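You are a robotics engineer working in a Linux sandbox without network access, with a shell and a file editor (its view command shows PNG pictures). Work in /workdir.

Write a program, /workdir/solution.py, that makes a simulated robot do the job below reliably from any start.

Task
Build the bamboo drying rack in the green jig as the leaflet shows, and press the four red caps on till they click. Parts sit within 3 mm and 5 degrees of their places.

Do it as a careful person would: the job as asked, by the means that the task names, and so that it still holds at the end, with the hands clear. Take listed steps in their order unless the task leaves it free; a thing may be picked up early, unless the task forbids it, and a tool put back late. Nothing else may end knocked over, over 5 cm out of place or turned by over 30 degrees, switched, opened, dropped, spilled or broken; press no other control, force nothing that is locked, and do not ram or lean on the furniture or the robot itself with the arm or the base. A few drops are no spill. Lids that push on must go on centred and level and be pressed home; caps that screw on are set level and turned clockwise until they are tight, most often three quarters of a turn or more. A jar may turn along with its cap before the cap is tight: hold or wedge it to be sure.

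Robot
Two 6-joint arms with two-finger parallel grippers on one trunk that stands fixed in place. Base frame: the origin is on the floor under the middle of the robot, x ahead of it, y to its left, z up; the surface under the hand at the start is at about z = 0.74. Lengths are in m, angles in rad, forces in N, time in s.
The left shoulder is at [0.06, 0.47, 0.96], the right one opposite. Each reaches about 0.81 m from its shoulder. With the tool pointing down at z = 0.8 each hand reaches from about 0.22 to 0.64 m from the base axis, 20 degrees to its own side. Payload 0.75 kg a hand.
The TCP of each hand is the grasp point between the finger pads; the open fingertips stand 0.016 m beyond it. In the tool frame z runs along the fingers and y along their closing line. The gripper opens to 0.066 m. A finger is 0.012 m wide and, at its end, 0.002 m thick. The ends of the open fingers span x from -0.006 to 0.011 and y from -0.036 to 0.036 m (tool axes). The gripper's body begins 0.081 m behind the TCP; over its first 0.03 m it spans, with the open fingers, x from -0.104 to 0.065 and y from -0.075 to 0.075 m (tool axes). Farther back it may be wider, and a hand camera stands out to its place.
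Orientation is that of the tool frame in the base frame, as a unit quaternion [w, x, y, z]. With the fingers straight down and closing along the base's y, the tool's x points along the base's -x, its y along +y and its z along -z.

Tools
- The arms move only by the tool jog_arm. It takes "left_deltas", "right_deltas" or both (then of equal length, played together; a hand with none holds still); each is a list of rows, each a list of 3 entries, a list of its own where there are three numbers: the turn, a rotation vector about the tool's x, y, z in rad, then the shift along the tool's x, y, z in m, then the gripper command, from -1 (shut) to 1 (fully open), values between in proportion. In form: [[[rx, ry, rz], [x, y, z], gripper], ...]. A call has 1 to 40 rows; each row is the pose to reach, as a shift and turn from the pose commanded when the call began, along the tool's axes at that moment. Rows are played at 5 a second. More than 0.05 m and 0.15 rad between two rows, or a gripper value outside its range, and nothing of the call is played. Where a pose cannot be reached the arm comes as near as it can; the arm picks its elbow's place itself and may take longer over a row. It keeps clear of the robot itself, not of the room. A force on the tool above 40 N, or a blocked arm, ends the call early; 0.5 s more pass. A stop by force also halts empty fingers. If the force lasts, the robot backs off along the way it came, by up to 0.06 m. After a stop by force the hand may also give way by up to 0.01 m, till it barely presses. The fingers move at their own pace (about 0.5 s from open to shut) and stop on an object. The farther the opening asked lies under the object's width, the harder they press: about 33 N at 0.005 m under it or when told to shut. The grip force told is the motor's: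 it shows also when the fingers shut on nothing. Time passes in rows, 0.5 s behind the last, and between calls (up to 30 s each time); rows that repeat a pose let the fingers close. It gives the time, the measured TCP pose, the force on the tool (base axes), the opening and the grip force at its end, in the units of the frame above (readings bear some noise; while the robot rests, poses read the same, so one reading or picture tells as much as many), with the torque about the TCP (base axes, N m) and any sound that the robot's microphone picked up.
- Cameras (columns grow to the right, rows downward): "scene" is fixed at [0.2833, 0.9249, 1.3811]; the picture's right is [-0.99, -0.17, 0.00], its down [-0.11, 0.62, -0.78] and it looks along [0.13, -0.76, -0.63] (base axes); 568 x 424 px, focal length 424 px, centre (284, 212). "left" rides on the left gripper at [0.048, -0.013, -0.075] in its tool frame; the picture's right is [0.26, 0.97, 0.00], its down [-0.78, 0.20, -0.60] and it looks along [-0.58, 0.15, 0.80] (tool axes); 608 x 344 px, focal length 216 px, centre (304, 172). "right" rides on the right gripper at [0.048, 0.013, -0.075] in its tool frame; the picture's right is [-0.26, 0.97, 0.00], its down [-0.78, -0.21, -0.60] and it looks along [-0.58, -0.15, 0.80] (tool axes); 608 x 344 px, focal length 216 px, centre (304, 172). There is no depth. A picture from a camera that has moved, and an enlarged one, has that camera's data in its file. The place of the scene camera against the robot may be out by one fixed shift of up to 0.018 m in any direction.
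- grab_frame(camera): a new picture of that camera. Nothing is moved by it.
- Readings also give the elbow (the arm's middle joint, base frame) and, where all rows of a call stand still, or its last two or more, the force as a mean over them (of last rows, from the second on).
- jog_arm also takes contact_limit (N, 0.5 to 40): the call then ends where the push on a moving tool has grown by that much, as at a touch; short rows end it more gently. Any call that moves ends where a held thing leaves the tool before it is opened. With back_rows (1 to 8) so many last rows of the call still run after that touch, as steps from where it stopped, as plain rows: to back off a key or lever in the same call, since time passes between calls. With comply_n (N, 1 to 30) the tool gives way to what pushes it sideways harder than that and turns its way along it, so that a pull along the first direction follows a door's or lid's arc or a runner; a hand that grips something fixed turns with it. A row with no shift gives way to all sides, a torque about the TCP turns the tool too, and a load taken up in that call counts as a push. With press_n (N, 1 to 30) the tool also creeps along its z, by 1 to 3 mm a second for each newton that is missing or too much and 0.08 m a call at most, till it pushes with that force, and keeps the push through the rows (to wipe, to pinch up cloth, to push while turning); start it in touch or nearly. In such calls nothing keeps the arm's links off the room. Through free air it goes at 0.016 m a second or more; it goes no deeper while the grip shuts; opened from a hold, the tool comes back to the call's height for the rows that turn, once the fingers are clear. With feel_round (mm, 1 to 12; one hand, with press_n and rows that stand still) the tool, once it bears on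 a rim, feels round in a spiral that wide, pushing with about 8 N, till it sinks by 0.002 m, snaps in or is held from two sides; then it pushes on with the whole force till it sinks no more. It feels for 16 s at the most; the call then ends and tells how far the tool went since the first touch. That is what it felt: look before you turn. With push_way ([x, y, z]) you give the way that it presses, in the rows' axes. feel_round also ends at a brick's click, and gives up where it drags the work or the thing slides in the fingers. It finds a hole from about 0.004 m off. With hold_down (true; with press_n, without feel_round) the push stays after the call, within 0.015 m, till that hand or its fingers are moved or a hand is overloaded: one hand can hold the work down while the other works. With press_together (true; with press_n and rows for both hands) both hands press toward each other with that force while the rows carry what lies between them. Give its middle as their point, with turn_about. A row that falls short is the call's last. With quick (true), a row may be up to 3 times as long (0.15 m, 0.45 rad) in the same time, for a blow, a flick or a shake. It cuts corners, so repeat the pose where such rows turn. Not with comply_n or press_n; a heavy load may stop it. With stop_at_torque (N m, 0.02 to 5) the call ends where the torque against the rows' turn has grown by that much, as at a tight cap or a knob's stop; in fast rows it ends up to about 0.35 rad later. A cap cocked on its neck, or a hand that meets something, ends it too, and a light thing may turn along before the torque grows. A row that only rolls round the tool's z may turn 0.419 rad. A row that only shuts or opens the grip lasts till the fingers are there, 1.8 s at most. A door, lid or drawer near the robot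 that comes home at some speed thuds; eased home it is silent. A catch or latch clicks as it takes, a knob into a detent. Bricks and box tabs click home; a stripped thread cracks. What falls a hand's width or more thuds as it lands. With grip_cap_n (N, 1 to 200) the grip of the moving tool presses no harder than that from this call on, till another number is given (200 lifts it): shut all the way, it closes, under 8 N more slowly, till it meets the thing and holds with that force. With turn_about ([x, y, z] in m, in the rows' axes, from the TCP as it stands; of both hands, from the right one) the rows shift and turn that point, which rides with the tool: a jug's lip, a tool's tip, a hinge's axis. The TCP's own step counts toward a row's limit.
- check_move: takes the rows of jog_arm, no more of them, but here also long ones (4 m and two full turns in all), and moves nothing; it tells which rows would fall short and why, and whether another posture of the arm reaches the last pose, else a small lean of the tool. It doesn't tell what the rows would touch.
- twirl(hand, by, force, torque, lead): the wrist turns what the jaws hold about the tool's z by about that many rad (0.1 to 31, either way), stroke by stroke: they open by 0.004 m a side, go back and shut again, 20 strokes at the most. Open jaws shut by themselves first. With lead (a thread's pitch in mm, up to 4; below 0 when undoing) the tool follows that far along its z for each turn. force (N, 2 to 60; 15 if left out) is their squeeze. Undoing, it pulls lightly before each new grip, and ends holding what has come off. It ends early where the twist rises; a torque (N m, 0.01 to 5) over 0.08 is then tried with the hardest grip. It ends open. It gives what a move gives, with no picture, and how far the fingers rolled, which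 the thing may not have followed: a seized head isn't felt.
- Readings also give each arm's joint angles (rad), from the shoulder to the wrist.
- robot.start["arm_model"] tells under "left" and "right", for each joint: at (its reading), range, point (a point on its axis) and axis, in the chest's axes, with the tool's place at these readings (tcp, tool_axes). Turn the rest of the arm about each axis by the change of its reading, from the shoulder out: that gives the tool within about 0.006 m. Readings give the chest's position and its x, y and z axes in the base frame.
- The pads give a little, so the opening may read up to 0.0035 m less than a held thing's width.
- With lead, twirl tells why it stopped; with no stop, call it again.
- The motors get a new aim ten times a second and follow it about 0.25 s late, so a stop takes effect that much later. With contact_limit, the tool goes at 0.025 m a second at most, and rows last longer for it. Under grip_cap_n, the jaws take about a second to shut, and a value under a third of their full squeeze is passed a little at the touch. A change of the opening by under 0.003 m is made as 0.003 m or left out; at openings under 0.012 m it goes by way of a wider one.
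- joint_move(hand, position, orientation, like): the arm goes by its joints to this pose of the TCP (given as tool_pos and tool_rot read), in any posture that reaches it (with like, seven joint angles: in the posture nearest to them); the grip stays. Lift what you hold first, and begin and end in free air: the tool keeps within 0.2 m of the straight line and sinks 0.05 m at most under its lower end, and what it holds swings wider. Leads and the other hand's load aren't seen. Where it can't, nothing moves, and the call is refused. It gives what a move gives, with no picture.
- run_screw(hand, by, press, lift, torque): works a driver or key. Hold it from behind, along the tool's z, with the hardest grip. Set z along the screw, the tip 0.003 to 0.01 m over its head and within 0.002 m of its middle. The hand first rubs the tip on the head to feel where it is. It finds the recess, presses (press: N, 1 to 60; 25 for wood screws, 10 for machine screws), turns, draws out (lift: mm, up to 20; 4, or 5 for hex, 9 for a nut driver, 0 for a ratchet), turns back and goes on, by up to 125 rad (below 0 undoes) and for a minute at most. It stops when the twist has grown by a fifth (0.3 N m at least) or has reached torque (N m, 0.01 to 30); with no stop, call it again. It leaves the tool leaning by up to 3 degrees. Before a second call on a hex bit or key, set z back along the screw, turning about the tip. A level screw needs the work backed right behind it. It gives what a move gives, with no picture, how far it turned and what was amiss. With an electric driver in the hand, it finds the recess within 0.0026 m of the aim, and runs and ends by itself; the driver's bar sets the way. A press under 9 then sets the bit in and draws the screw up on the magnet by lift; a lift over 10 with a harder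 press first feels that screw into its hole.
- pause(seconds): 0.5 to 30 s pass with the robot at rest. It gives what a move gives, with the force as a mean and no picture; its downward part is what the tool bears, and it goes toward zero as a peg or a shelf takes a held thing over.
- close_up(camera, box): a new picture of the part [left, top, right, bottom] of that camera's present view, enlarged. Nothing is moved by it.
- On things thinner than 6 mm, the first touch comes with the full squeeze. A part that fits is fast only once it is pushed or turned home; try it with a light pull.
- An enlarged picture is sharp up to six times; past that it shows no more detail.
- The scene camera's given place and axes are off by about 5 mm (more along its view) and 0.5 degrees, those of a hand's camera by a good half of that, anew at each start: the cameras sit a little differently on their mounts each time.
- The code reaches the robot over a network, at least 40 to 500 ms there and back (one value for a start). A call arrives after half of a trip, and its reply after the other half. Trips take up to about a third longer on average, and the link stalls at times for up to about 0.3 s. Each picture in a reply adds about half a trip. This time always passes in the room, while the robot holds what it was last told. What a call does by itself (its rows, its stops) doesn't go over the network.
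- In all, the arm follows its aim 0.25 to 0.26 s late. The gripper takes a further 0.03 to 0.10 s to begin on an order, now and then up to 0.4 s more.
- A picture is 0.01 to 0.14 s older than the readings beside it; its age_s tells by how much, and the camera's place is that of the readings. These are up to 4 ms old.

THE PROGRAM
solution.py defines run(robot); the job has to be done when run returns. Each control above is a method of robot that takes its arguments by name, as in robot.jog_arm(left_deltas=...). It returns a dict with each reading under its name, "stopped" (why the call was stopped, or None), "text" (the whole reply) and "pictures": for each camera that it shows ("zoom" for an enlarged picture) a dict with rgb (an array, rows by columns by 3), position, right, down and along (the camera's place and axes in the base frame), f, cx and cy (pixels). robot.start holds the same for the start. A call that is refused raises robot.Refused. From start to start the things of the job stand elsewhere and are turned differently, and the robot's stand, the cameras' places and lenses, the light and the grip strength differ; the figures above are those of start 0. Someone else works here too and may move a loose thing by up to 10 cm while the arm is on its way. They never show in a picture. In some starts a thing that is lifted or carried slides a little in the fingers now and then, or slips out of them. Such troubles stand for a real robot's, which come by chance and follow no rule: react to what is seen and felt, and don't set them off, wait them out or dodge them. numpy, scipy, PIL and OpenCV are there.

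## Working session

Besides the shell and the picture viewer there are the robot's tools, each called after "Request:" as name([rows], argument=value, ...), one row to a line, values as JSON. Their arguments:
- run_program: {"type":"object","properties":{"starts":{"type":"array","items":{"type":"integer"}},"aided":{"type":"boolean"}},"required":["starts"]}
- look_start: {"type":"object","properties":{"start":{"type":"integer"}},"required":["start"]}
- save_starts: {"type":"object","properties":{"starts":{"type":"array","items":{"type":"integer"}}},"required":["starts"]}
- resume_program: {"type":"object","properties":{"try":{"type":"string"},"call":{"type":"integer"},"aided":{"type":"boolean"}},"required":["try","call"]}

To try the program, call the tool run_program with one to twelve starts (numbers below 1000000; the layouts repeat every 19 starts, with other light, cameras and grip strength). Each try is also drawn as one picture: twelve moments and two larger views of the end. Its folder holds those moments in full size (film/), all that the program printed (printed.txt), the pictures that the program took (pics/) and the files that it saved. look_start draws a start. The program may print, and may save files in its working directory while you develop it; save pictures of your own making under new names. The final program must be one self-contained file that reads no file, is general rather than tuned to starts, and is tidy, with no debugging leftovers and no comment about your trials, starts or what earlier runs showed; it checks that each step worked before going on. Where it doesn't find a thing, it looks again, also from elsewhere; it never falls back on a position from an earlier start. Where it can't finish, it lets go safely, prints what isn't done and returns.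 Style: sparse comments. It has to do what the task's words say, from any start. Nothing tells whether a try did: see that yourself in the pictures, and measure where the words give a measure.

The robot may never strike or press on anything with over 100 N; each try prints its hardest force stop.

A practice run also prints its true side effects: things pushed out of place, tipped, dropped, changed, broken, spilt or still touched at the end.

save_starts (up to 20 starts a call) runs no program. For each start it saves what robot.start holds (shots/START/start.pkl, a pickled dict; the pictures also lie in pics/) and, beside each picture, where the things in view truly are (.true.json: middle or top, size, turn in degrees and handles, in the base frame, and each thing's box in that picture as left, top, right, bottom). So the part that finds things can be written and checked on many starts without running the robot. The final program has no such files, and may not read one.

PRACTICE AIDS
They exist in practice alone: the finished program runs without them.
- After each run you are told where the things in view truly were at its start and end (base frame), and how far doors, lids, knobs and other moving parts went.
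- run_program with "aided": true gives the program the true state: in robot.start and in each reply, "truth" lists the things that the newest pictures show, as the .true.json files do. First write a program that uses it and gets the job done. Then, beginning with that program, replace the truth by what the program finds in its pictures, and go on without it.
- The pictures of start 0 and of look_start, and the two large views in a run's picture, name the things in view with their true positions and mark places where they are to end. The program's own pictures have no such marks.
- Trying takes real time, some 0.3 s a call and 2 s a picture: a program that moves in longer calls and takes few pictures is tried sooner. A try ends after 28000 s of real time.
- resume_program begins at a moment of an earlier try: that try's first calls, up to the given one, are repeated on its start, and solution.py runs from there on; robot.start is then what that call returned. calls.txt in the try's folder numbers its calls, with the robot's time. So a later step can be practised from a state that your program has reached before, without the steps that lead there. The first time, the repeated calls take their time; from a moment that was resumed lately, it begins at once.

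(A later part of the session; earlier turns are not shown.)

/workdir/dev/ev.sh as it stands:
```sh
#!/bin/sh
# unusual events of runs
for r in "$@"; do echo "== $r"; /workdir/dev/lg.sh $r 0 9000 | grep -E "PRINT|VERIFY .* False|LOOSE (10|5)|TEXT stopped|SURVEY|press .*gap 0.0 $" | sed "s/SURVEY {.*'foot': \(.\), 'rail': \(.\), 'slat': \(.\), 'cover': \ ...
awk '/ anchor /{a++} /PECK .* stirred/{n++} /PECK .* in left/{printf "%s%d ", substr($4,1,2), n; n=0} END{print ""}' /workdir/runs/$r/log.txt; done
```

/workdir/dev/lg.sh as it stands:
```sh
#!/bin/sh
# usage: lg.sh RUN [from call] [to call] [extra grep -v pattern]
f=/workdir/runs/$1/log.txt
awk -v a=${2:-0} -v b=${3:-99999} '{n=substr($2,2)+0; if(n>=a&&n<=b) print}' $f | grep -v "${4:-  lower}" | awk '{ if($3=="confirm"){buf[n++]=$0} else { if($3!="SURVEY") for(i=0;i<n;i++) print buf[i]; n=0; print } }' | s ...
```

Request:
run_program(starts=[6024,6025,6026,6027,6028,6029,6030,6031,6032,6033,6037,6038])

```text
start 6024: the program ran to its end; ended at 1670 s after 1194 calls; force stops 0; side effects: none; picture: runs/074_start6024/film.png
truly, at the start (base frame, m): dowelled foot middle [0.644, 0.194, 0.767], turned -27.0 degrees; notched rail middle [0.428, 0.322, 0.748], turned -1.0 degrees; green cover strip middle [0.435, 0.437, 0.756], turned 0.0 degrees; dowelled foot middle [0.591, -0.06, 0.767], turned -33.0 degrees; notched rail middle [0.499, 0.378, 0.748], turned 3.0 degrees; green cover strip middle [0.538, 0.509, 0.755], turned -8.0 degrees; bamboo slat middle [0.392, -0.093, 0.756], turned 4.0 degrees; bamboo slat middle [0.405, -0.143, 0.756], turned 1.0 degrees; bamboo slat middle [0.366, -0.195, 0.756], turned -2.0 degrees; bamboo slat middle [0.401, -0.25, 0.756], turned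 7.0 degrees; bamboo slat middle [0.404, -0.308, 0.756], turned -1.0 degrees; dowel cap middle [0.527, -0.182, 0.749], turned 7.0 degrees; dowel cap middle [0.583, -0.253, 0.749], turned -42.0 degrees; dowel cap middle [0.549, -0.296, 0.749], turned -141.0 degrees; dowel cap middle [0.643, -0.18, 0.749], turned -42.0 degrees; red cracker pack middle [0.36, -0.425, 0.75], turned -2.0 degrees
truly, at the end (base frame, m): dowelled foot middle [0.409, 0.237, 0.779], turned 90.0 degrees; notched rail middle [0.334, 0.114, 0.778], turned -90.0 degrees; green cover strip middle [0.484, 0.114, 0.79], turned -90.0 degrees; dowelled foot middle [0.409, -0.008, 0.779], turned -90.0 degrees; notched rail middle [0.484, 0.114, 0.778], turned -90.0 degrees; green cover strip middle [0.334, 0.114, 0.79], turned -90.0 degrees; bamboo slat middle [0.41, 0.198, 0.782], turned 0.0 degrees; bamboo slat middle [0.409, 0.157, 0.782], turned 0.0 degrees; bamboo slat middle [0.409, 0.114, 0.782], turned 0.0 degrees; bamboo slat middle [0.41, 0.073, 0.782], turned 0.0 degrees; bamboo slat middle [0.41, 0.03, 0.782], turned 0.0 degrees; dowel cap middle [0.484, 0.237, 0.803], turned 17.0 degrees; dowel cap middle [0.484, -0.008, 0.803], turned 21.0 degrees; dowel cap middle [0.334, -0.008, 0.803], turned -81.0 degrees; dowel cap middle [0.334, 0.237, 0.803], turned 53.0 degrees; red cracker pack middle [0.36, -0.425, 0.75], turned -2.0 degrees
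truly, parts that move: noodle cracker box inner wall turns from 90 (shut) to 0 (open) degrees: -0 at the start, -0 to -0 on the way, -0 at the end
968 Trouble: the right arm stopped.
1670 The rack is built.
cpu 109

start 6025: the program ran to its end; ended at 1394 s after 1024 calls; force stops 0; side effects: none; picture: runs/074_start6025/film.png
truly, at the start (base frame, m): dowelled foot middle [0.599, 0.233, 0.767], turned 171.0 degrees; notched rail middle [0.468, 0.417, 0.748], turned -5.0 degrees; green cover strip middle [0.435, 0.537, 0.756], turned 0.0 degrees; dowelled foot middle [0.682, -0.181, 0.767], turned 3.0 degrees; notched rail middle [0.409, 0.479, 0.748], turned -4.0 degrees; green cover strip middle [0.436, 0.579, 0.756], turned -1.0 degrees; bamboo slat middle [0.422, 0.024, 0.756], turned -4.0 degrees; bamboo slat middle [0.416, -0.039, 0.756], turned 1.0 degrees; bamboo slat middle [0.385, -0.092, 0.756], turned 2.0 degrees; bamboo slat middle [0.424, -0.153, 0.756], turned 6.0 degrees; bamboo slat middle [0.424, -0.211, 0.756], turned -4.0 degrees; dowel cap middle [0.62, 0.076, 0.749], turned -52.0 degrees; dowel cap middle [0.452, -0.287, 0.749], turned 157.0 degrees; dowel cap middle [0.559, -0.191, 0.749], turned -11.0 degrees; dowel cap middle [0.574, 0.102, 0.749], turned 41.0 degrees; red cracker pack middle [0.36, -0.325, 0.75], turned -2.0 degrees
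truly, at the end (base frame, m): dowelled foot middle [0.409, 0.092, 0.779], turned -90.0 degrees; notched rail middle [0.485, 0.214, 0.778], turned -90.0 degrees; green cover strip middle [0.485, 0.214, 0.79], turned -90.0 degrees; dowelled foot middle [0.41, 0.337, 0.779], turned 90.0 degrees; notched rail middle [0.335, 0.214, 0.778], turned -90.0 degrees; green cover strip middle [0.335, 0.214, 0.79], turned -90.0 degrees; bamboo slat middle [0.411, 0.298, 0.782], turned 0.0 degrees; bamboo slat middle [0.411, 0.256, 0.782], turned 0.0 degrees; bamboo slat middle [0.41, 0.214, 0.782], turned 0.0 degrees; bamboo slat middle [0.409, 0.172, 0.782], turned 0.0 degrees; bamboo slat middle [0.41, 0.13, 0.782], turned 0.0 degrees; dowel cap middle [0.335, 0.337, 0.803], turned 10.0 degrees; dowel cap middle [0.334, 0.092, 0.803], turned 141.0 degrees; dowel cap middle [0.484, 0.092, 0.803], turned 67.0 degrees; dowel cap middle [0.485, 0.337, 0.803], turned 55.0 degrees; red cracker pack middle [0.36, -0.325, 0.75], turned -2.0 degrees
truly, parts that move: noodle cracker box right front ear turns from 90 (shut) to 0 (open) degrees: -0 at the start, -0 to -0 on the way, -0 at the end; noodle cracker box inner wall turns from 90 (shut) to 0 (open) degrees: -0 at the start, -0 to -0 on the way, -0 at the end; noodle cracker box wall top turns from 90 (shut) to 0 (open) degrees: -0 at the start, -0 to -0 on the way, -0 at the end
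417 Trouble: the left arm stopped.
1394 The rack is built.
cpu 112

start 6026: the program ran to its end; ended at 1744 s after 1201 calls; force stops 0; side effects: none; picture: runs/074_start6026/film.png
truly, at the start (base frame, m): dowelled foot middle [0.596, 0.17, 0.767], turned 180.0 degrees; notched rail middle [0.474, 0.316, 0.748], turned -7.0 degrees; green cover strip middle [0.436, 0.432, 0.756], turned 4.0 degrees; dowelled foot middle [0.61, -0.051, 0.767], turned 34.0 degrees; notched rail middle [0.405, 0.377, 0.748], turned 1.0 degrees; green cover strip middle [0.404, 0.532, 0.744], turned 0.0 degrees; bamboo slat middle [0.397, -0.097, 0.756], turned 2.0 degrees; bamboo slat middle [0.405, -0.146, 0.756], turned 0.0 degrees; bamboo slat middle [0.429, -0.201, 0.756], turned -5.0 degrees; bamboo slat middle [0.392, -0.266, 0.756], turned -1.0 degrees; bamboo slat middle [0.405, -0.308, 0.756], turned 0.0 degrees; dowel cap middle [0.533, -0.328, 0.749], turned -180.0 degrees; dowel cap middle [0.327, -0.367, 0.749], turned -70.0 degrees; dowel cap middle [0.571, -0.195, 0.749], turned 135.0 degrees; dowel cap middle [0.427, -0.351, 0.749], turned 98.0 degrees; red cracker pack middle [0.36, -0.425, 0.75], turned -2.0 degrees
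truly, at the end (base frame, m): dowelled foot middle [0.409, -0.008, 0.779], turned -90.0 degrees; notched rail middle [0.484, 0.114, 0.778], turned -90.0 degrees; green cover strip middle [0.485, 0.114, 0.79], turned -90.0 degrees; dowelled foot middle [0.409, 0.237, 0.779], turned 90.0 degrees; notched rail middle [0.335, 0.114, 0.778], turned -90.0 degrees; green cover strip middle [0.335, 0.114, 0.79], turned -90.0 degrees; bamboo slat middle [0.409, 0.198, 0.782], turned 0.0 degrees; bamboo slat middle [0.41, 0.156, 0.782], turned 0.0 degrees; bamboo slat middle [0.41, 0.115, 0.782], turned 0.0 degrees; bamboo slat middle [0.409, 0.073, 0.782], turned -180.0 degrees; bamboo slat middle [0.41, 0.031, 0.782], turned 0.0 degrees; dowel cap middle [0.484, -0.008, 0.803], turned -177.0 degrees; dowel cap middle [0.334, -0.008, 0.803], turned -79.0 degrees; dowel cap middle [0.484, 0.236, 0.803], turned 179.0 degrees; dowel cap middle [0.334, 0.237, 0.803], turned 152.0 degrees; red cracker pack middle [0.36, -0.425, 0.75], turned -2.0 degrees
1744 The rack is built.
cpu 106

start 6027: the program ran to its end; ended at 1506 s after 962 calls; force stops 0; side effects: none; picture: runs/074_start6027/film.png
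truly, at the start (base frame, m): dowelled foot middle [0.622, 0.372, 0.767], turned -3.0 degrees; notched rail middle [0.477, 0.518, 0.748], turned 7.0 degrees; green cover strip middle [0.469, 0.644, 0.756], turned 0.0 degrees; dowelled foot middle [0.602, 0.133, 0.767], turned 6.0 degrees; notched rail middle [0.447, 0.585, 0.748], turned -1.0 degrees; green cover strip middle [0.435, 0.693, 0.756], turned 0.0 degrees; bamboo slat middle [0.397, 0.1, 0.756], turned -1.0 degrees; bamboo slat middle [0.38, 0.057, 0.756], turned 0.0 degrees; bamboo slat middle [0.421, 0.005, 0.756], turned -5.0 degrees; bamboo slat middle [0.387, -0.063, 0.756], turned -2.0 degrees; bamboo slat middle [0.397, -0.124, 0.756], turned 2.0 degrees; dowel cap middle [0.533, 0.082, 0.749], turned -139.0 degrees; dowel cap middle [0.583, -0.139, 0.749], turned -25.0 degrees; dowel cap middle [0.561, 0.295, 0.749], turned -66.0 degrees; dowel cap middle [0.602, -0.017, 0.749], turned 176.0 degrees; red cracker pack middle [0.36, -0.225, 0.75], turned -2.0 degrees
truly, at the end (base frame, m): dowelled foot middle [0.41, 0.192, 0.779], turned 90.0 degrees; notched rail middle [0.486, 0.315, 0.778], turned -90.0 degrees; green cover strip middle [0.486, 0.315, 0.79], turned -90.0 degrees; dowelled foot middle [0.411, 0.436, 0.779], turned -90.0 degrees; notched rail middle [0.336, 0.315, 0.778], turned -90.0 degrees; green cover strip middle [0.336, 0.314, 0.79], turned -90.0 degrees; bamboo slat middle [0.411, 0.399, 0.782], turned 0.0 degrees; bamboo slat middle [0.411, 0.357, 0.782], turned 0.0 degrees; bamboo slat middle [0.411, 0.315, 0.782], turned 0.0 degrees; bamboo slat middle [0.411, 0.273, 0.782], turned 0.0 degrees; bamboo slat middle [0.41, 0.231, 0.782], turned 0.0 degrees; dowel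 cap middle [0.336, 0.436, 0.803], turned -149.0 degrees; dowel cap middle [0.335, 0.192, 0.803], turned 46.0 degrees; dowel cap middle [0.486, 0.436, 0.803], turned -29.0 degrees; dowel cap middle [0.485, 0.192, 0.803], turned -120.0 degrees; red cracker pack middle [0.36, -0.225, 0.75], turned -2.0 degrees
truly, parts that move: noodle cracker box right front ear turns from 90 (shut) to 0 (open) degrees: -0 at the start, -0 to -0 on the way, -0 at the end
1506 The rack is built.
cpu 98

start 6028: the program ran to its end; ended at 1675 s after 1185 calls; force stops 0; side effects: none; picture: runs/074_start6028/film.png
truly, at the start (base frame, m): dowelled foot middle [0.589, 0.156, 0.767], turned -17.0 degrees; notched rail middle [0.444, 0.327, 0.748], turned 0.0 degrees; green cover strip middle [0.43, 0.439, 0.756], turned 2.0 degrees; dowelled foot middle [0.578, -0.11, 0.767], turned -10.0 degrees; notched rail middle [0.447, 0.371, 0.748], turned 0.0 degrees; green cover strip middle [0.402, 0.495, 0.756], turned 4.0 degrees; bamboo slat middle [0.423, -0.1, 0.756], turned 1.0 degrees; bamboo slat middle [0.403, -0.153, 0.756], turned 1.0 degrees; bamboo slat middle [0.404, -0.212, 0.756], turned 0.0 degrees; bamboo slat middle [0.414, -0.269, 0.756], turned 0.0 degrees; bamboo slat middle [0.435, -0.338, 0.753], turned 15.0 degrees; dowel cap middle [0.645, -0.111, 0.749], turned 174.0 degrees; dowel cap middle [0.392, -0.05, 0.749], turned 160.0 degrees; dowel cap middle [0.659, 0.112, 0.749], turned 101.0 degrees; dowel cap middle [0.62, -0.29, 0.749], turned -46.0 degrees; red cracker pack middle [0.36, -0.425, 0.75], turned -2.0 degrees
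truly, at the end (base frame, m): dowelled foot middle [0.41, 0.237, 0.779], turned 90.0 degrees; notched rail middle [0.336, 0.115, 0.778], turned -90.0 degrees; green cover strip middle [0.335, 0.115, 0.79], turned -90.0 degrees; dowelled foot middle [0.411, -0.007, 0.779], turned -90.0 degrees; notched rail middle [0.485, 0.114, 0.778], turned -90.0 degrees; green cover strip middle [0.485, 0.114, 0.79], turned -90.0 degrees; bamboo slat middle [0.41, 0.199, 0.782], turned 0.0 degrees; bamboo slat middle [0.41, 0.157, 0.782], turned 0.0 degrees; bamboo slat middle [0.41, 0.115, 0.782], turned 0.0 degrees; bamboo slat middle [0.411, 0.073, 0.782], turned 180.0 degrees; bamboo slat middle [0.41, 0.03, 0.782], turned 180.0 degrees; dowel cap middle [0.336, -0.007, 0.803], turned 178.0 degrees; dowel cap middle [0.335, 0.237, 0.803], turned 141.0 degrees; dowel cap middle [0.485, 0.236, 0.803], turned 144.0 degrees; dowel cap middle [0.486, -0.008, 0.803], turned 15.0 degrees; red cracker pack middle [0.36, -0.425, 0.75], turned -2.0 degrees
359 Trouble: a rail has been moved.
1675 The rack is built.
cpu 130

start 6029: the program ran to its end; ended at 1760 s after 1149 calls; force stops 0; side effects: none; picture: runs/074_start6029/film.png
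truly, at the start (base frame, m): dowelled foot middle [0.51, 0.135, 0.767], turned 10.0 degrees; notched rail middle [0.394, 0.366, 0.748], turned 0.0 degrees; green cover strip middle [0.415, 0.469, 0.756], turned 1.0 degrees; dowelled foot middle [0.601, 0.266, 0.767], turned 165.0 degrees; notched rail middle [0.383, 0.418, 0.748], turned 1.0 degrees; green cover strip middle [0.419, 0.538, 0.756], turned 11.0 degrees; bamboo slat middle [0.399, -0.028, 0.754], turned -3.0 degrees; bamboo slat middle [0.36, -0.077, 0.756], turned -2.0 degrees; bamboo slat middle [0.469, -0.154, 0.752], turned 3.0 degrees; bamboo slat middle [0.359, -0.216, 0.756], turned -1.0 degrees; bamboo slat middle [0.438, -0.287, 0.752], turned -4.0 degrees; dowel cap middle [0.619, -0.077, 0.749], turned 89.0 degrees; dowel cap middle [0.492, -0.225, 0.749], turned -139.0 degrees; dowel cap middle [0.61, 0.075, 0.749], turned -43.0 degrees; dowel cap middle [0.627, -0.026, 0.749], turned 143.0 degrees; red cracker pack middle [0.31, -0.375, 0.75], turned -2.0 degrees
truly, at the end (base frame, m): dowelled foot middle [0.359, 0.042, 0.779], turned 90.0 degrees; notched rail middle [0.284, 0.165, 0.778], turned -90.0 degrees; green cover strip middle [0.284, 0.164, 0.79], turned -90.0 degrees; dowelled foot middle [0.359, 0.287, 0.779], turned -90.0 degrees; notched rail middle [0.434, 0.164, 0.778], turned -90.0 degrees; green cover strip middle [0.433, 0.164, 0.79], turned 90.0 degrees; bamboo slat middle [0.359, 0.248, 0.782], turned 0.0 degrees; bamboo slat middle [0.36, 0.206, 0.782], turned 0.0 degrees; bamboo slat middle [0.359, 0.165, 0.782], turned 0.0 degrees; bamboo slat middle [0.36, 0.123, 0.782], turned 0.0 degrees; bamboo slat middle [0.358, 0.08, 0.782], turned 0.0 degrees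; dowel cap middle [0.284, 0.042, 0.803], turned 113.0 degrees; dowel cap middle [0.434, 0.042, 0.803], turned -78.0 degrees; dowel cap middle [0.434, 0.287, 0.803], turned -88.0 degrees; dowel cap middle [0.284, 0.287, 0.803], turned -98.0 degrees; red cracker pack middle [0.31, -0.375, 0.75], turned -2.0 degrees
1143 Trouble: a cover did not go in.
1760 The rack is built.
cpu 106

start 6030: the program ran to its end; ended at 2116 s after 1297 calls; force stops 0; side effects: none; picture: runs/074_start6030/film.png
truly, at the start (base frame, m): dowelled foot middle [0.614, 0.13, 0.767], turned 167.0 degrees; notched rail middle [0.442, 0.322, 0.748], turned -1.0 degrees; green cover strip middle [0.435, 0.437, 0.756], turned 0.0 degrees; dowelled foot middle [0.713, -0.276, 0.767], turned -4.0 degrees; notched rail middle [0.42, 0.385, 0.748], turned 5.0 degrees; green cover strip middle [0.466, 0.535, 0.744], turned 0.0 degrees; bamboo slat middle [0.392, -0.091, 0.756], turned 6.0 degrees; bamboo slat middle [0.404, -0.148, 0.756], turned -1.0 degrees; bamboo slat middle [0.405, -0.2, 0.756], turned 0.0 degrees; bamboo slat middle [0.364, -0.247, 0.754], turned 1.0 degrees; bamboo slat middle [0.446, -0.301, 0.754], turned 0.0 degrees; dowel cap middle [0.639, -0.241, 0.749], turned -11.0 degrees; dowel cap middle [0.534, -0.162, 0.749], turned -163.0 degrees; dowel cap middle [0.539, -0.37, 0.749], turned 46.0 degrees; dowel cap middle [0.671, -0.097, 0.749], turned 159.0 degrees; red cracker pack middle [0.36, -0.425, 0.75], turned -2.0 degrees
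truly, at the end (base frame, m): dowelled foot middle [0.409, -0.008, 0.779], turned -90.0 degrees; notched rail middle [0.335, 0.115, 0.778], turned -90.0 degrees; green cover strip middle [0.484, 0.114, 0.79], turned -90.0 degrees; dowelled foot middle [0.409, 0.237, 0.779], turned 90.0 degrees; notched rail middle [0.484, 0.115, 0.778], turned -90.0 degrees; green cover strip middle [0.334, 0.114, 0.79], turned -90.0 degrees; bamboo slat middle [0.41, 0.198, 0.782], turned 0.0 degrees; bamboo slat middle [0.41, 0.156, 0.782], turned 0.0 degrees; bamboo slat middle [0.411, 0.115, 0.782], turned 0.0 degrees; bamboo slat middle [0.409, 0.072, 0.782], turned 0.0 degrees; bamboo slat middle [0.409, 0.031, 0.782], turned 180.0 degrees; dowel cap middle [0.334, -0.008, 0.803], turned 23.0 degrees; dowel cap middle [0.334, 0.237, 0.803], turned 156.0 degrees; dowel cap middle [0.484, -0.008, 0.803], turned 113.0 degrees; dowel cap middle [0.484, 0.237, 0.803], turned -75.0 degrees; red cracker pack middle [0.36, -0.425, 0.75], turned -2.0 degrees
1769 Trouble: a cap has been moved.
2116 The rack is built.
cpu 118

start 6031: the program ran to its end; ended at 1403 s after 956 calls; force stops 0; side effects: none; picture: runs/074_start6031/film.png
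truly, at the start (base frame, m): dowelled foot middle [0.629, 0.348, 0.767], turned 4.0 degrees; notched rail middle [0.469, 0.52, 0.748], turned 6.0 degrees; green cover strip middle [0.433, 0.648, 0.756], turned 1.0 degrees; dowelled foot middle [0.578, 0.003, 0.767], turned 28.0 degrees; notched rail middle [0.46, 0.575, 0.748], turned 0.0 degrees; green cover strip middle [0.469, 0.726, 0.75], turned 0.0 degrees; bamboo slat middle [0.405, 0.108, 0.756], turned 0.0 degrees; bamboo slat middle [0.405, 0.054, 0.756], turned 0.0 degrees; bamboo slat middle [0.405, 0.0, 0.756], turned 0.0 degrees; bamboo slat middle [0.391, -0.055, 0.756], turned 7.0 degrees; bamboo slat middle [0.405, -0.108, 0.756], turned 0.0 degrees; dowel cap middle [0.404, 0.146, 0.749], turned 91.0 degrees; dowel cap middle [0.634, 0.17, 0.749], turned -1.0 degrees; dowel cap middle [0.323, -0.162, 0.749], turned 75.0 degrees; dowel cap middle [0.548, -0.17, 0.749], turned 88.0 degrees; red cracker pack middle [0.36, -0.225, 0.75], turned -2.0 degrees
truly, at the end (base frame, m): dowelled foot middle [0.41, 0.194, 0.779], turned 90.0 degrees; notched rail middle [0.485, 0.315, 0.778], turned -91.0 degrees; green cover strip middle [0.486, 0.315, 0.79], turned -90.0 degrees; dowelled foot middle [0.411, 0.437, 0.779], turned 90.0 degrees; notched rail middle [0.335, 0.316, 0.778], turned -90.0 degrees; green cover strip middle [0.335, 0.316, 0.79], turned -90.0 degrees; bamboo slat middle [0.41, 0.399, 0.782], turned 0.0 degrees; bamboo slat middle [0.409, 0.357, 0.782], turned 0.0 degrees; bamboo slat middle [0.41, 0.316, 0.782], turned 0.0 degrees; bamboo slat middle [0.41, 0.273, 0.782], turned 180.0 degrees; bamboo slat middle [0.41, 0.231, 0.782], turned -1.0 degrees; dowel cap middle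 [0.486, 0.437, 0.803], turned 179.0 degrees; dowel cap middle [0.336, 0.437, 0.803], turned 71.0 degrees; dowel cap middle [0.485, 0.193, 0.803], turned 78.0 degrees; dowel cap middle [0.335, 0.194, 0.803], turned 56.0 degrees; red cracker pack middle [0.36, -0.225, 0.75], turned -2.0 degrees
truly, parts that move: noodle cracker box right front ear turns from 90 (shut) to 0 (open) degrees: -0 at the start, -0 to -0 on the way, -0 at the end
1403 The rack is built.
cpu 97

start 6032: the program ran to its end; ended at 1487 s after 1074 calls; force stops 0; side effects: none; picture: runs/074_start6032/film.png
truly, at the start (base frame, m): dowelled foot middle [0.618, 0.14, 0.767], turned 21.0 degrees; notched rail middle [0.494, 0.33, 0.748], turned -1.0 degrees; green cover strip middle [0.435, 0.437, 0.756], turned 0.0 degrees; dowelled foot middle [0.618, -0.099, 0.767], turned 18.0 degrees; notched rail middle [0.454, 0.39, 0.748], turned 3.0 degrees; green cover strip middle [0.436, 0.485, 0.756], turned 4.0 degrees; bamboo slat middle [0.385, -0.09, 0.756], turned -1.0 degrees; bamboo slat middle [0.408, -0.146, 0.756], turned 0.0 degrees; bamboo slat middle [0.408, -0.201, 0.756], turned 1.0 degrees; bamboo slat middle [0.403, -0.254, 0.756], turned 4.0 degrees; bamboo slat middle [0.463, -0.307, 0.756], turned 4.0 degrees; dowel cap middle [0.666, -0.322, 0.749], turned -45.0 degrees; dowel cap middle [0.543, 0.113, 0.749], turned 81.0 degrees; dowel cap middle [0.544, -0.225, 0.749], turned 40.0 degrees; dowel cap middle [0.626, -0.261, 0.749], turned 19.0 degrees
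truly, at the end (base frame, m): dowelled foot middle [0.409, -0.008, 0.779], turned 90.0 degrees; notched rail middle [0.334, 0.114, 0.778], turned -90.0 degrees; green cover strip middle [0.334, 0.114, 0.79], turned -90.0 degrees; dowelled foot middle [0.409, 0.237, 0.779], turned 90.0 degrees; notched rail middle [0.484, 0.114, 0.778], turned -90.0 degrees; green cover strip middle [0.484, 0.114, 0.79], turned -90.0 degrees; bamboo slat middle [0.408, 0.198, 0.782], turned 0.0 degrees; bamboo slat middle [0.409, 0.157, 0.782], turned 0.0 degrees; bamboo slat middle [0.409, 0.115, 0.782], turned 0.0 degrees; bamboo slat middle [0.409, 0.072, 0.782], turned 180.0 degrees; bamboo slat middle [0.408, 0.03, 0.782], turned -180.0 degrees; dowel cap middle [0.334, -0.008, 0.803], turned 2.0 degrees; dowel cap middle [0.484, 0.237, 0.803], turned 45.0 degrees; dowel cap middle [0.334, 0.237, 0.803], turned 92.0 degrees; dowel cap middle [0.484, -0.008, 0.803], turned 70.0 degrees
1487 The rack is built.
cpu 109

start 6033: the program ran to its end; ended at 1796 s after 1180 calls; force stops 0; side effects: none; picture: runs/074_start6033/film.png
truly, at the start (base frame, m): dowelled foot middle [0.449, 0.424, 0.767], turned 99.0 degrees; notched rail middle [0.412, 0.361, 0.748], turned 1.0 degrees; green cover strip middle [0.466, 0.493, 0.756], turned 4.0 degrees; dowelled foot middle [0.564, -0.044, 0.767], turned -8.0 degrees; notched rail middle [0.638, 0.348, 0.748], turned 89.0 degrees; green cover strip middle [0.412, 0.581, 0.751], turned 8.0 degrees; bamboo slat middle [0.422, -0.057, 0.756], turned 0.0 degrees; bamboo slat middle [0.405, -0.096, 0.756], turned 0.0 degrees; bamboo slat middle [0.388, -0.153, 0.756], turned 2.0 degrees; bamboo slat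 middle [0.41, -0.205, 0.756], turned -5.0 degrees; bamboo slat middle [0.417, -0.298, 0.751], turned -7.0 degrees; dowel cap middle [0.382, -0.015, 0.749], turned 179.0 degrees; dowel cap middle [0.57, -0.191, 0.749], turned -26.0 degrees; dowel cap middle [0.619, -0.12, 0.749], turned -156.0 degrees; dowel cap middle [0.627, -0.227, 0.749], turned -23.0 degrees; red cracker pack middle [0.36, -0.375, 0.75], turned -2.0 degrees
truly, at the end (base frame, m): dowelled foot middle [0.409, 0.043, 0.779], turned 90.0 degrees; notched rail middle [0.484, 0.164, 0.778], turned -90.0 degrees; green cover strip middle [0.485, 0.164, 0.79], turned -90.0 degrees; dowelled foot middle [0.409, 0.287, 0.779], turned 90.0 degrees; notched rail middle [0.335, 0.165, 0.778], turned 90.0 degrees; green cover strip middle [0.334, 0.165, 0.79], turned -90.0 degrees; bamboo slat middle [0.41, 0.249, 0.782], turned 0.0 degrees; bamboo slat middle [0.409, 0.206, 0.782], turned 0.0 degrees; bamboo slat middle [0.41, 0.164, 0.782], turned 0.0 degrees; bamboo slat middle [0.41, 0.123, 0.782], turned 0.0 degrees; bamboo slat middle [0.409, 0.081, 0.782], turned 0.0 degrees; dowel cap middle [0.484, 0.287, 0.803], turned -152.0 degrees; dowel cap middle [0.484, 0.042, 0.803], turned -49.0 degrees; dowel cap middle [0.334, 0.287, 0.803], turned -96.0 degrees; dowel cap middle [0.334, 0.043, 0.803], turned 13.0 degrees; red cracker pack middle [0.36, -0.375, 0.75], turned -2.0 degrees
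383 Trouble: a rail has been moved.
1796 The rack is built.
cpu 118

start 6037: the program ran to its end; ended at 2082 s after 1298 calls; force stops 0; side effects: none; picture: runs/074_start6037/film.png
truly, at the start (base frame, m): dowelled foot middle [0.601, 0.177, 0.767], turned 8.0 degrees; notched rail middle [0.426, 0.308, 0.748], turned -1.0 degrees; green cover strip middle [0.435, 0.44, 0.756], turned 5.0 degrees; dowelled foot middle [0.596, -0.067, 0.767], turned -1.0 degrees; notched rail middle [0.509, 0.367, 0.748], turned -175.0 degrees; green cover strip middle [0.435, 0.493, 0.756], turned 0.0 degrees; bamboo slat middle [0.405, -0.092, 0.756], turned 0.0 degrees; bamboo slat middle [0.432, -0.154, 0.756], turned -1.0 degrees; bamboo slat middle [0.515, -0.204, 0.753], turned -2.0 degrees; bamboo slat middle [0.383, -0.251, 0.756], turned 2.0 degrees; bamboo slat middle [0.368, -0.34, 0.75], turned 0.0 degrees; dowel cap middle [0.745, -0.265, 0.749], turned 154.0 degrees; dowel cap middle [0.675, -0.294, 0.749], turned -38.0 degrees; dowel cap middle [0.546, 0.016, 0.749], turned -129.0 degrees; dowel cap middle [0.584, -0.247, 0.749], turned -62.0 degrees; red cracker pack middle [0.36, -0.425, 0.75], turned -2.0 degrees
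truly, at the end (base frame, m): dowelled foot middle [0.409, -0.008, 0.779], turned 90.0 degrees; notched rail middle [0.335, 0.115, 0.778], turned -90.0 degrees; green cover strip middle [0.335, 0.114, 0.79], turned -90.0 degrees; dowelled foot middle [0.41, 0.237, 0.779], turned 90.0 degrees; notched rail middle [0.485, 0.115, 0.778], turned 90.0 degrees; green cover strip middle [0.485, 0.115, 0.79], turned -90.0 degrees; bamboo slat middle [0.41, 0.199, 0.782], turned 0.0 degrees; bamboo slat middle [0.409, 0.157, 0.782], turned 0.0 degrees; bamboo slat middle [0.41, 0.115, 0.782], turned 0.0 degrees; bamboo slat middle [0.41, 0.073, 0.782], turned 180.0 degrees; bamboo slat middle [0.408, 0.031, 0.782], turned 0.0 degrees; dowel cap middle [0.334, -0.008, 0.803], turned 136.0 degrees; dowel cap middle [0.484, -0.008, 0.803], turned 0.0 degrees; dowel cap middle [0.485, 0.237, 0.803], turned -92.0 degrees; dowel cap middle [0.335, 0.237, 0.803], turned -30.0 degrees; red cracker pack middle [0.36, -0.425, 0.75], turned -2.0 degrees
474 Trouble: a rail has been moved.
2082 The rack is built.
cpu 122

start 6038: the program ran to its end; ended at 1798 s after 1071 calls; force stops 0; side effects: none; picture: runs/074_start6038/film.png
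truly, at the start (base frame, m): dowelled foot middle [0.603, 0.366, 0.767], turned 162.0 degrees; notched rail middle [0.441, 0.52, 0.748], turned 6.0 degrees; green cover strip middle [0.436, 0.641, 0.756], turned -3.0 degrees; dowelled foot middle [0.607, 0.035, 0.767], turned -5.0 degrees; notched rail middle [0.458, 0.588, 0.748], turned 1.0 degrees; green cover strip middle [0.44, 0.727, 0.75], turned 0.0 degrees; bamboo slat middle [0.398, 0.113, 0.756], turned -5.0 degrees; bamboo slat middle [0.415, 0.051, 0.756], turned 0.0 degrees; bamboo slat middle [0.413, 0.003, 0.756], turned 2.0 degrees; bamboo slat middle [0.408, -0.065, 0.756], turned 2.0 degrees; bamboo slat middle [0.379, -0.125, 0.756], turned -6.0 degrees; dowel cap middle [0.557, 0.132, 0.749], turned 35.0 degrees; dowel cap middle [0.513, -0.167, 0.749], turned 14.0 degrees; dowel cap middle [0.707, 0.145, 0.749], turned 84.0 degrees; dowel cap middle [0.546, 0.054, 0.749], turned -53.0 degrees; red cracker pack middle [0.36, -0.225, 0.75], turned -2.0 degrees
truly, at the end (base frame, m): dowelled foot middle [0.409, 0.192, 0.779], turned 90.0 degrees; notched rail middle [0.485, 0.314, 0.778], turned -90.0 degrees; green cover strip middle [0.485, 0.314, 0.79], turned 90.0 degrees; dowelled foot middle [0.409, 0.436, 0.779], turned -90.0 degrees; notched rail middle [0.335, 0.314, 0.778], turned -90.0 degrees; green cover strip middle [0.335, 0.314, 0.79], turned -90.0 degrees; bamboo slat middle [0.41, 0.398, 0.782], turned 0.0 degrees; bamboo slat middle [0.41, 0.356, 0.782], turned 0.0 degrees; bamboo slat middle [0.408, 0.314, 0.782], turned 0.0 degrees; bamboo slat middle [0.409, 0.272, 0.782], turned 0.0 degrees; bamboo slat middle [0.409, 0.23, 0.782], turned 0.0 degrees; dowel cap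 middle [0.484, 0.436, 0.803], turned 68.0 degrees; dowel cap middle [0.334, 0.192, 0.803], turned 108.0 degrees; dowel cap middle [0.484, 0.192, 0.803], turned 110.0 degrees; dowel cap middle [0.334, 0.437, 0.803], turned 32.0 degrees; red cracker pack middle [0.36, -0.225, 0.75], turned -2.0 degrees
truly, parts that move: noodle cracker box right front ear turns from 90 (shut) to 0 (open) degrees: -0 at the start, -0 to -0 on the way, -0 at the end
1090 Trouble: the left arm stopped.
1581 Trouble: a cap has been moved.
1798 The rack is built.
cpu 118
```

```bash
cd /workdir && sh dev/ev.sh $(cd runs; ls -d 074_*) | sed 's/SURVEY [0-9]* | //g' | cut -c1-420; for r in runs/074_start*; do echo -n "$r snaps $(grep -c 'TEXT.*snap' $r/log.txt) thuds $(grep -c 'TEXT.*thud' $r/log.txt) : "; grep -E "PECK cap in|seated cap" $r/log.txt | sed 's/^ *[0-9.]* //; s/  */ /g; s/\[ /[/g' | awk '/PECK/{printf "%s>", $6} /seated/{gsub(/\]/,"",$6); printf "%s  ", $6} END{print ""}'; done
```

```text
== 074_start6024
#77 #692 TEXT stopped in row 4 (right hand): the held thing left the tool;  | #692 PRINT Trouble: the right arm stopped. | #727 #1194 PRINT The rack is built. | 
ra1 ra1 sl2 sl1 sl1 sl1 sl4 co1 co3 ca2 ca4 ca2 ca2 
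== 074_start6025
#79 #144 LOOSE 5 fit 193 [-0.5 3.5 -2.4] share 0.83 n 129 | #276 TEXT stopped in row 5 (left hand): the held thing left the tool;  | #276 PRINT Trouble: the left arm stopped. | #312 #1024 PRINT The rack is built. | 
ra2 ra2 sl2 sl1 sl1 sl2 sl1 co2 co2 ca2 ca2 ca3 ca2 
== 074_start6026
#81 #1201 PRINT The rack is built. | 
ra1 ra2 sl4 sl1 sl1 sl2 sl1 co7 co2 ca3 ca2 ca3 ca2 
== 074_start6027
#79 #368 VERIFY slat False [2.1 0.3 0.1] yaw -0.2 | #372 VERIFY slat False [2.1 0.5 0.1] yaw -0.2 | #962 PRINT The rack is built. | 
ra1 ra3 sl1 sl2 sl2 sl2 sl2 co2 co2 ca2 ca2 ca1 ca1 
== 074_start6028
#85 #220 PRINT Trouble: a rail has been moved. | #261 #773 VERIFY slat False [-0.9 -0. -0.1] yaw -179.9 | #778 VERIFY slat False [-0.8 0.2 0.1] yaw 179.9 | #816 VERIFY slat False [2.3 0.6 0.4] yaw 179.8 | #1185 PRINT The rack is built. | 
ra1 ra1 sl1 sl2 sl2 sl1 sl10 co2 co1 ca3 ca2 ca1 ca1 
== 074_start6029
#79 #729 PRINT Trouble: a cover did not go in. | #776 #1149 PRINT The rack is built. | 
ra6 ra2 sl1 sl1 sl2 sl1 sl3 co25 co1 ca2 ca2 ca1 ca1 
== 074_start6030
#76 #543 VERIFY slat False [1.3 -0.9 -0.1] yaw -0.1 | #741 VERIFY slat False [2.8 -0.2 -0.1] yaw 179.8 | #746 VERIFY slat False [2.9 0.1 0. ] yaw 179.8 | #782 VERIFY slat False [2.3 1.4 0.5] yaw -0.1 | #782 VERIFY slat False [2.1 1.6 0.3] yaw -0.1 | #786 VERIFY slat False [2.2 1.3 0.1] yaw -0.1 | #1087 PRINT Trouble: a cap has been moved. | #1119 #1297 PRINT The rack is built. | 
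ra2 ra3 sl2 sl1 sl1 sl1 sl1 co5 co1 ca3 ca4 ca2 ca2 
== 074_start6031
#83 #956 PRINT The rack is built. | 
ra1 ra2 sl2 sl1 sl1 sl1 sl1 co2 co2 ca4 ca2 ca2 ca2 
== 074_start6032
#77 #654 VERIFY slat False [3.8 -0.5 0. ] yaw -179.8 | #659 VERIFY slat False [3.7 -1.1 0.1] yaw -179.8 | #1047 VERIFY slat False [-1.9 -0.8 0.1] yaw -179.8 | #1059 VERIFY slat False [-2.1 -0.8 -0.1] yaw -179.9 | #1074 PRINT The rack is built. | 
ra3 ra1 sl1 sl2 sl1 sl1 sl1 co1 co1 ca2 ca2 ca2 ca1 
== 074_start6033
#79 #218 PRINT Trouble: a rail has been moved. | #253 #406 VERIFY slat False [-0.7 -0. 0.2] yaw -0.3 | #410 VERIFY slat False [-0.7 -0.2 0.1] yaw -0.3 | #716 LOOSE 5 fit 558 [1.2 -1.1 -1.3] share 0.92 n 77 | #1180 PRINT The rack is built. | 
ra1 ra2 sl2 sl1 sl1 sl1 sl1 co1 co2 ca5 ca4 ca1 ca2 
== 074_start6037
#79 #195 LOOSE 5 fit 213 [0.4 0.5 -2.9] share 0.90 n 154 | #262 PRINT Trouble: a rail has been moved. | #297 #708 VERIFY slat False [-1.2 0.7 0.2] yaw 179.5 | #713 VERIFY slat False [-1.2 -0.4 0.1] yaw 179.7 | #741 VERIFY slat False [2.1 -0.5 0. ] yaw -179.9 | #745 VERIFY slat False [2.1 -0.8 -0. ] yaw 179.9 | #1283 VERIFY slat False [-1.5 0.1 0.2] yaw 0.1 | #1298 PRINT The rack is built. | 
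ra2 ra1 sl1 sl1 sl1 sl1 sl2 co1 co2 ca2 ca2 ca1 ca1 
== 074_start6038
#79 #640 TEXT stopped in row 6 (left hand): the held thing left the tool;  | #640 PRINT Trouble: the left arm stopped. | #675 #957 PRINT Trouble: a cap has been moved. | #993 #1056 VERIFY slat False [-1.4 -1.6 0.6] yaw -0.2 | #1071 PRINT The rack is built. | 
ra1 ra3 sl4 sl1 sl2 sl1 sl1 co1 co2 ca3 ca2 ca2 ca1 
runs/074_start6024 snaps 4 thuds 0 : 1.8>1.2  1.3>1.3  0.7>0.8  1.2>0.1  
runs/074_start6025 snaps 4 thuds 0 : 1.6>0.8  1.3>1.2  1.4>0.8  1.3>0.2  
runs/074_start6026 snaps 4 thuds 0 : 2.3>1.9  1.9>2.2  1.7>0.8  1.3>0.1  
runs/074_start6027 snaps 4 thuds 0 : 1.0>-0.8  0.7>0.2  1.7>1.  1.2>-0.  
runs/074_start6028 snaps 4 thuds 0 : 1.3>0.3  1.4>1.6  1.3>0.5  2.6>1.6  
runs/074_start6029 snaps 4 thuds 0 : 0.9>0.7  1.2>0.4  1.7>1.1  2.6>2.  
runs/074_start6030 snaps 4 thuds 0 : 1.4>-0.6  1.4>0.2  2.4>1.6  2.0>1.2  
runs/074_start6031 snaps 4 thuds 0 : 1.0>0.  1.7>1.6  3.8>2.6  2.1>1.5  
runs/074_start6032 snaps 4 thuds 0 : 1.1>0.2  1.7>1.6  1.5>0.9  1.5>0.4  
runs/074_start6033 snaps 4 thuds 0 : 0.8>-0.8  1.0>-0.  1.3>0.2  1.8>0.9  
runs/074_start6037 snaps 4 thuds 0 : 1.7>0.7  0.5>-0.  1.4>0.5  1.3>0.6  
runs/074_start6038 snaps 4 thuds 0 : 1.4>0.3  0.5>-0.1  2.3>3.8  2.1>1.3  
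```

```bash
cd /workdir && n=$(grep -n "seated cap" runs/074_start6038/log.txt | sed -n 3p | cut -d: -f1); sed -n "$((n-34)),$((n+1))p" runs/074_start6038/log.txt | sed 's/^ *[0-9.]* //; s/  */ /g; s/\[ /[/g' | cut -c1-150
```

```text
#925 anchor [-1.5 -2.7 -1.9] mm [-0.1 0. 0.1] deg
#925 lower [-3.7 -4.9 -33.4] [-0.87, 0.53, -0.17] lag 2.2 free 3.1 F [2.1 -0.4 2.4]
#926 lower [-2.1 -3. -27.4] [-0.27, 0.38, -0.08] lag 2.0 free 3.1 F [1.8 -0.9 3. ]
#927 lower [-0.3 -0.8 -21.7] [-0.28, 0.23, 0.05] lag 1.5 free 3.1 F [0.3 -0.1 2.2]
#928 lower [-0.1 -0.5 -18.4] [-0.09, 0.02, -0.06] lag 1.2 free 3.1 F [-0.4 0.7 2.2]
#929 lower [0.6 -0.5 -16. ] [-0.13, -0.14, -0.16] lag 0.7 free 3.1 F [-1.6 0.7 2.7]
#930 lower [0.6 -0.5 -15.8] [-0.1, -0.11, -0.15] lag 0.5 free 3.1 F [-1.8 0.7 2.8]
#931 lower [0.9 -0.9 -13.6] [-0.27, -0.28, -0.14] lag -0.2 free 3.1 F [-3. 1.5 2.2]
#932 lower [0.5 0. -13.1] [-0.12, -0.17, 0.05] lag -0.5 free 3.1 F [-1.8 1.2 2.8]
#934 PECK cap stirred left -3.4
#935 PECK cap stirred left -5.9
#936 in_hand fit 566 [0.2 0. -0.1] mm [-0.5 -0.2 0. ] deg share 0.77 n 23
#936 try 1 fit 567 [0.7 0.3 0.1] mm [-0. -4.4 0. ] deg share 0.73 n 22
#936 try 10 fit 568 [-2.2 -0.3 2.4] mm [-0.5 -5.3 -0. ] deg share 0.82 n 23
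#936 try 10 fit 569 [1.1 0.3 -0.4] mm [-0.1 -2.6 0. ] deg share 0.81 n 25
#936 try 10 fit 570 [1.1 0.3 -0.3] mm [-0.3 -2.9 0. ] deg share 0.80 n 24
#937 cap fit 571 [-0. 0.2 -0.1] mm [0.2 0. 0. ] deg share 0.83 n 29
#937 cap turned fit 572 [-0.1 0.1 -0.1] mm [0.2 0.2 0. ] deg share 0.71 n 25
#937 PECK cap high end left -6.1
#938 lower [1.2 -0.8 -5.5] [0.11, -0.86, -0.45] lag 0.0 free 3.1 F [-0.2 1.4 2.1]
#939 lower [0.7 -0.5 -4.4] [-0.06, -0.73, 0.04] lag 0.5 free 3.1 F [-0.5 0.2 3.1]
#940 lower [-0.3 -0.2 -3.9] [0.1, 0.01, -0.25] lag 1.8 free 3.1 F [-0.4 -0.3 3.2]
#941 lower [-0.4 -0.3 -3.3] [0.1, 0.07, -0.34] lag 2.6 free 3.1 F [-0.2 0. 3.2]
#942 lower [-0.5 -0.1 -2.3] [0.06, 0.15, -0.12] lag 3.2 free 3.1 F [-1.2 0.9 5.7]
#942 PECK cap in left 2.3
#944 in_hand fit 573 [0.1 0.1 0.2] mm [-0.1 -0.2 0. ] deg share 0.55 n 17
#944 try 1 fit 574 [0.7 0.2 -0.1] mm [-0.1 -1.7 0. ] deg share 0.59 n 17
#944 try 10 fit 575 [-1.9 -0.2 2.3] mm [-0.5 -4.7 -0. ] deg share 0.61 n 17
#944 try 10 fit 576 [-26.9 1.2 2.3] mm [-2.3 -0.9 0. ] deg share 0.17 n 9
#944 try 10 fit 577 [-21.4 -0.6 14.7] mm [0.5 -0.9 -0. ] deg share 0.58 n 15
#945 cap fit 578 [-3.4 -0.5 2.4] mm [-0.3 -0.4 -0. ] deg share 0.64 n 21
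#945 cap turned fit 579 [-0.4 0.1 1.2] mm [0. -7.3 0. ] deg share 0.61 n 20
#946 TEXT None ["left joints allow a turn about the tool's z of: [4.363, -1.571]", 'heard: snap']
#946 press [-0.4 0.8 1.2] lag 2.8 F [-1.6 0.6 5. ] gap 17.4 heard: snap
#947 seated cap [-3.7 0.2 3.8] yaw 0.2 roll -0.2 pitch 0.6 lag -0.1
#955 confirm cap fit 580 [509.9 -182.4 738.7] yaw -0.2 roll 0.0 pitch 0.0 share 0.96 shown 1.00 colour 0.96
```

```bash
cd /workdir && dev/lg.sh 074_start6029 640 830 "  lower\|   try\|confirm" | cut -c1-140 | head -120
```

```text
#642 VERIFY slat True [0.6 1.2 0.3] yaw -0.2 roll 0.0 pitch 0.0
#642 VERIFY slat True [-0.4 1.2 0.3] yaw -0.3 roll 0.0 pitch 0.0
#642 VERIFY slat True [1.1 0.6 0.3] yaw -0.2 roll 0.0 pitch 0.0
#642 VERIFY slat True [0.2 0.3 0.3] yaw -0.3 roll 0.0 pitch 0.0
#642 VERIFY slat True [-0.7 0.3 0.1] yaw -0.2 roll -0.0 pitch 0.0
#646 WAY direct cover [424.1 534.5 753.3] yaw 10.3 roll 0.2 pitch -0.1 left cost 0.0 lean 0 at [-18. 0. 17.] open 0.044 -> [437.9 162.1 786.
#648 pregrasp fit 434 [-0.1 -0.4 0.1] mm [0.3 0. 0. ] deg share 0.99 shown 0.00 colour 0.99
#657 pregrasp fit 435 [0.3 -0.1 -0. ] mm [-0. -0. 0.] deg share 0.99 shown 0.00 colour 0.97
#658 picked cover gap 22.7
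#662 in_hand fit 436 [0.9 -0. 0.5] mm [-0.2 -0.2 0. ] deg share 0.96 n 124
#664 in_hand fit 437 [1. 0.2 0.3] mm [-0.3 -0.3 -0. ] deg share 0.98 n 127
#664 anchor [-0.6 -0.1 0.1] mm [0. -0. -0.] deg
#671 PECK cover stirred left 0.5
#672 PECK cover stirred left 0.5
#673 PECK cover stirred left 0.5
#674 PECK cover stirred left 0.4
#675 PECK cover stirred left 0.2
#676 PECK cover stirred left -0.0
#677 PECK cover stirred left -0.4
#684 in_hand fit 439 [0.8 0.3 0.6] mm [-0.3 0.5 0.2] deg share 0.98 n 125
#684 anchor [-0.2 -0.4 0.1] mm [0. 0. -0.] deg
#692 PECK cover stirred left 0.4
#693 PECK cover stirred left 0.3
#694 PECK cover stirred left 0.3
#695 PECK cover stirred left 0.3
#696 PECK cover stirred left 0.1
#697 PECK cover stirred left -0.0
#698 PECK cover stirred left -0.2
#705 in_hand fit 441 [0.8 0.3 0.5] mm [-0.2 0.9 0.1] deg share 0.98 n 126
#705 anchor [-0.5 -0.6 0. ] mm [0. -0. -0.] deg
#713 PECK cover stirred left -0.2
#714 PECK cover stirred left -0.1
#715 PECK cover stirred left -0.2
#716 PECK cover stirred left -0.5
#717 PECK cover stirred left -0.3
#718 PECK cover stirred left -0.7
#719 PECK cover stirred left -0.8
#729 PRINT Trouble: a cover did not go in.
#750 VERIFY slat True [1. 0.8 0.3] yaw -0.2 roll 0.0 pitch 0.0
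#750 VERIFY slat True [-0.1 0.8 0.4] yaw -0.3 roll 0.0 pitch 0.0
#750 VERIFY slat True [1.3 0.1 0.4] yaw -0.2 roll 0.0 pitch -0.0
#750 VERIFY slat True [0.4 -0.2 0.4] yaw -0.3 roll 0.0 pitch -0.0
#750 VERIFY slat True [-0.3 -0. 0.2] yaw -0.2 roll -0.0 pitch -0.0
#776 hollow 189 188
#776 hollow 189 188
#776 hollow 192 188
#776 hollow 154 148
#776 hollow 190 188
#776 hollow 194 190
#776 hollow 183 174
#776 hollow 168 162
#776 SURVEY {'foot': 0, 'rail': 0, 'slat': 0, 'cover': 2, 'cap': 4}
#780 WAY direct cover [423.7 534.7 753.3] yaw 10.2 roll 0.2 pitch -0.1 left cost 1.2 lean 5 at [-17. 0. 17.1] open 0.044 -> [438. 161.9 786.
#782 pregrasp fit 477 [-0.1 -0.2 0.2] mm [0.4 -0. 0. ] deg share 0.99 shown 0.00 colour 0.99
#792 pregrasp fit 478 [0.2 0.1 -0. ] mm [0.2 -0. 0. ] deg share 0.99 shown 0.00 colour 0.93
#793 picked cover gap 22.7
#797 in_hand fit 479 [0.6 0.3 0.3] mm [-0.1 -0.1 0.2] deg share 0.90 n 117
#799 in_hand fit 483 [0.7 0.3 0.1] mm [-0.2 -0.2 0.2] deg share 0.83 n 108
#799 anchor [0.2 0.1 0.2] mm [-0. 0.1 0.1] deg
#806 PECK cover stirred left -0.6
#807 PECK cover stirred left -4.9
#808 in_hand fit 488 [0.9 -0.6 0.9] mm [0.2 0.3 -0.8] deg share 0.67 n 74
#808 LOOSE 1 fit 489 [0.3 0.1 -1. ] mm [0.2 3.6 0.1] deg share 0.90 n 111
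#808 PECK cover high end left 1.4
#819 in_hand fit 492 [0.1 0.2 -0.4] mm [-0.3 -0.1 0.1] deg share 0.87 n 109
#819 anchor [0.4 0.2 0.5] mm [-0.1 0.1 0. ] deg
#826 PECK cover stirred left -3.3
#827 PECK cover stirred left -5.4
#828 in_hand fit 497 [0. 0. -0.1] mm [-0.3 0.1 0.1] deg share 0.87 n 109
#828 PECK cover high end left -4.9
```

```bash
cd /workdir && python dev/final.py && awk 'length>120' solution.py; cp solution.py dev/final_075.py; cp -r dev/src dev/src_075; head -24 solution.py; grep -n "#" solution.py | grep -v "# -----" | cut -c1-140; grep -n "open(\|import\|pickle\|truth" solution.py; python -m pyflakes solution.py 2>&1 | head -5
```

```text
once: ['run'] [] []
2429 lines
"""Builds the bamboo drying rack: feet, rails, slats, cover strips, caps."""
from collections import Counter, namedtuple
from contextlib import suppress
from functools import lru_cache
from itertools import cycle, product

import cv2
import numpy as np
from numpy.linalg import norm
from scipy.optimize import least_squares

MM = 1e-3
DEG = np.pi / 180
DOWN = np.diag([-1.0, 1.0, -1.0])
HANDS = ("left", "right")


class Trouble(Exception):
    """A step went wrong and can be tried again."""


class Missing(Exception):
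    """The job cannot go on."""

113:# The range used of each joint (elbow up, wrist bent down), and the margins kept from its two ends.
116:# Joint offsets, sag per joint torque, camera mount: expected value and spread.
496:# Where the parts belong in the jig's frame, in the leaflet's order.
503:# A finger in the tool frame, y counted from its pad: the middle of its tip, the hulls of its blade and knuckle,
504:# and the three edges that outline its tip for the hand's camera.
518:# Material; mean and spread of log red/green, log blue/green and log green; how the two ratios go together.
698:    # Glare makes a rail, and strong glare a cover, look as pale as a slat.
1815:# How far above its seat a part first meets what guides it in, and how far from its middle those guides are.
1818:# A part that stops higher than this above its seat has not entered.
1824:# A foot goes in with one corner first, and is pushed sideways only when its far end is down. Each stage has
1825:# that corner's x, y and z in mm, the roll, pitch and yaw in degrees, and the push along x, y and z in N.
1832:# How a part may lie off between the pads: held firmly, pivoted, slid, and held by a dowel or by its corners.
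2:from collections import Counter, namedtuple
3:from contextlib import suppress
4:from functools import lru_cache
5:from itertools import cycle, product
7:import cv2
8:import numpy as np
9:from numpy.linalg import norm
10:from scipy.optimize import least_squares
python3.13: No module named pyflakes
```

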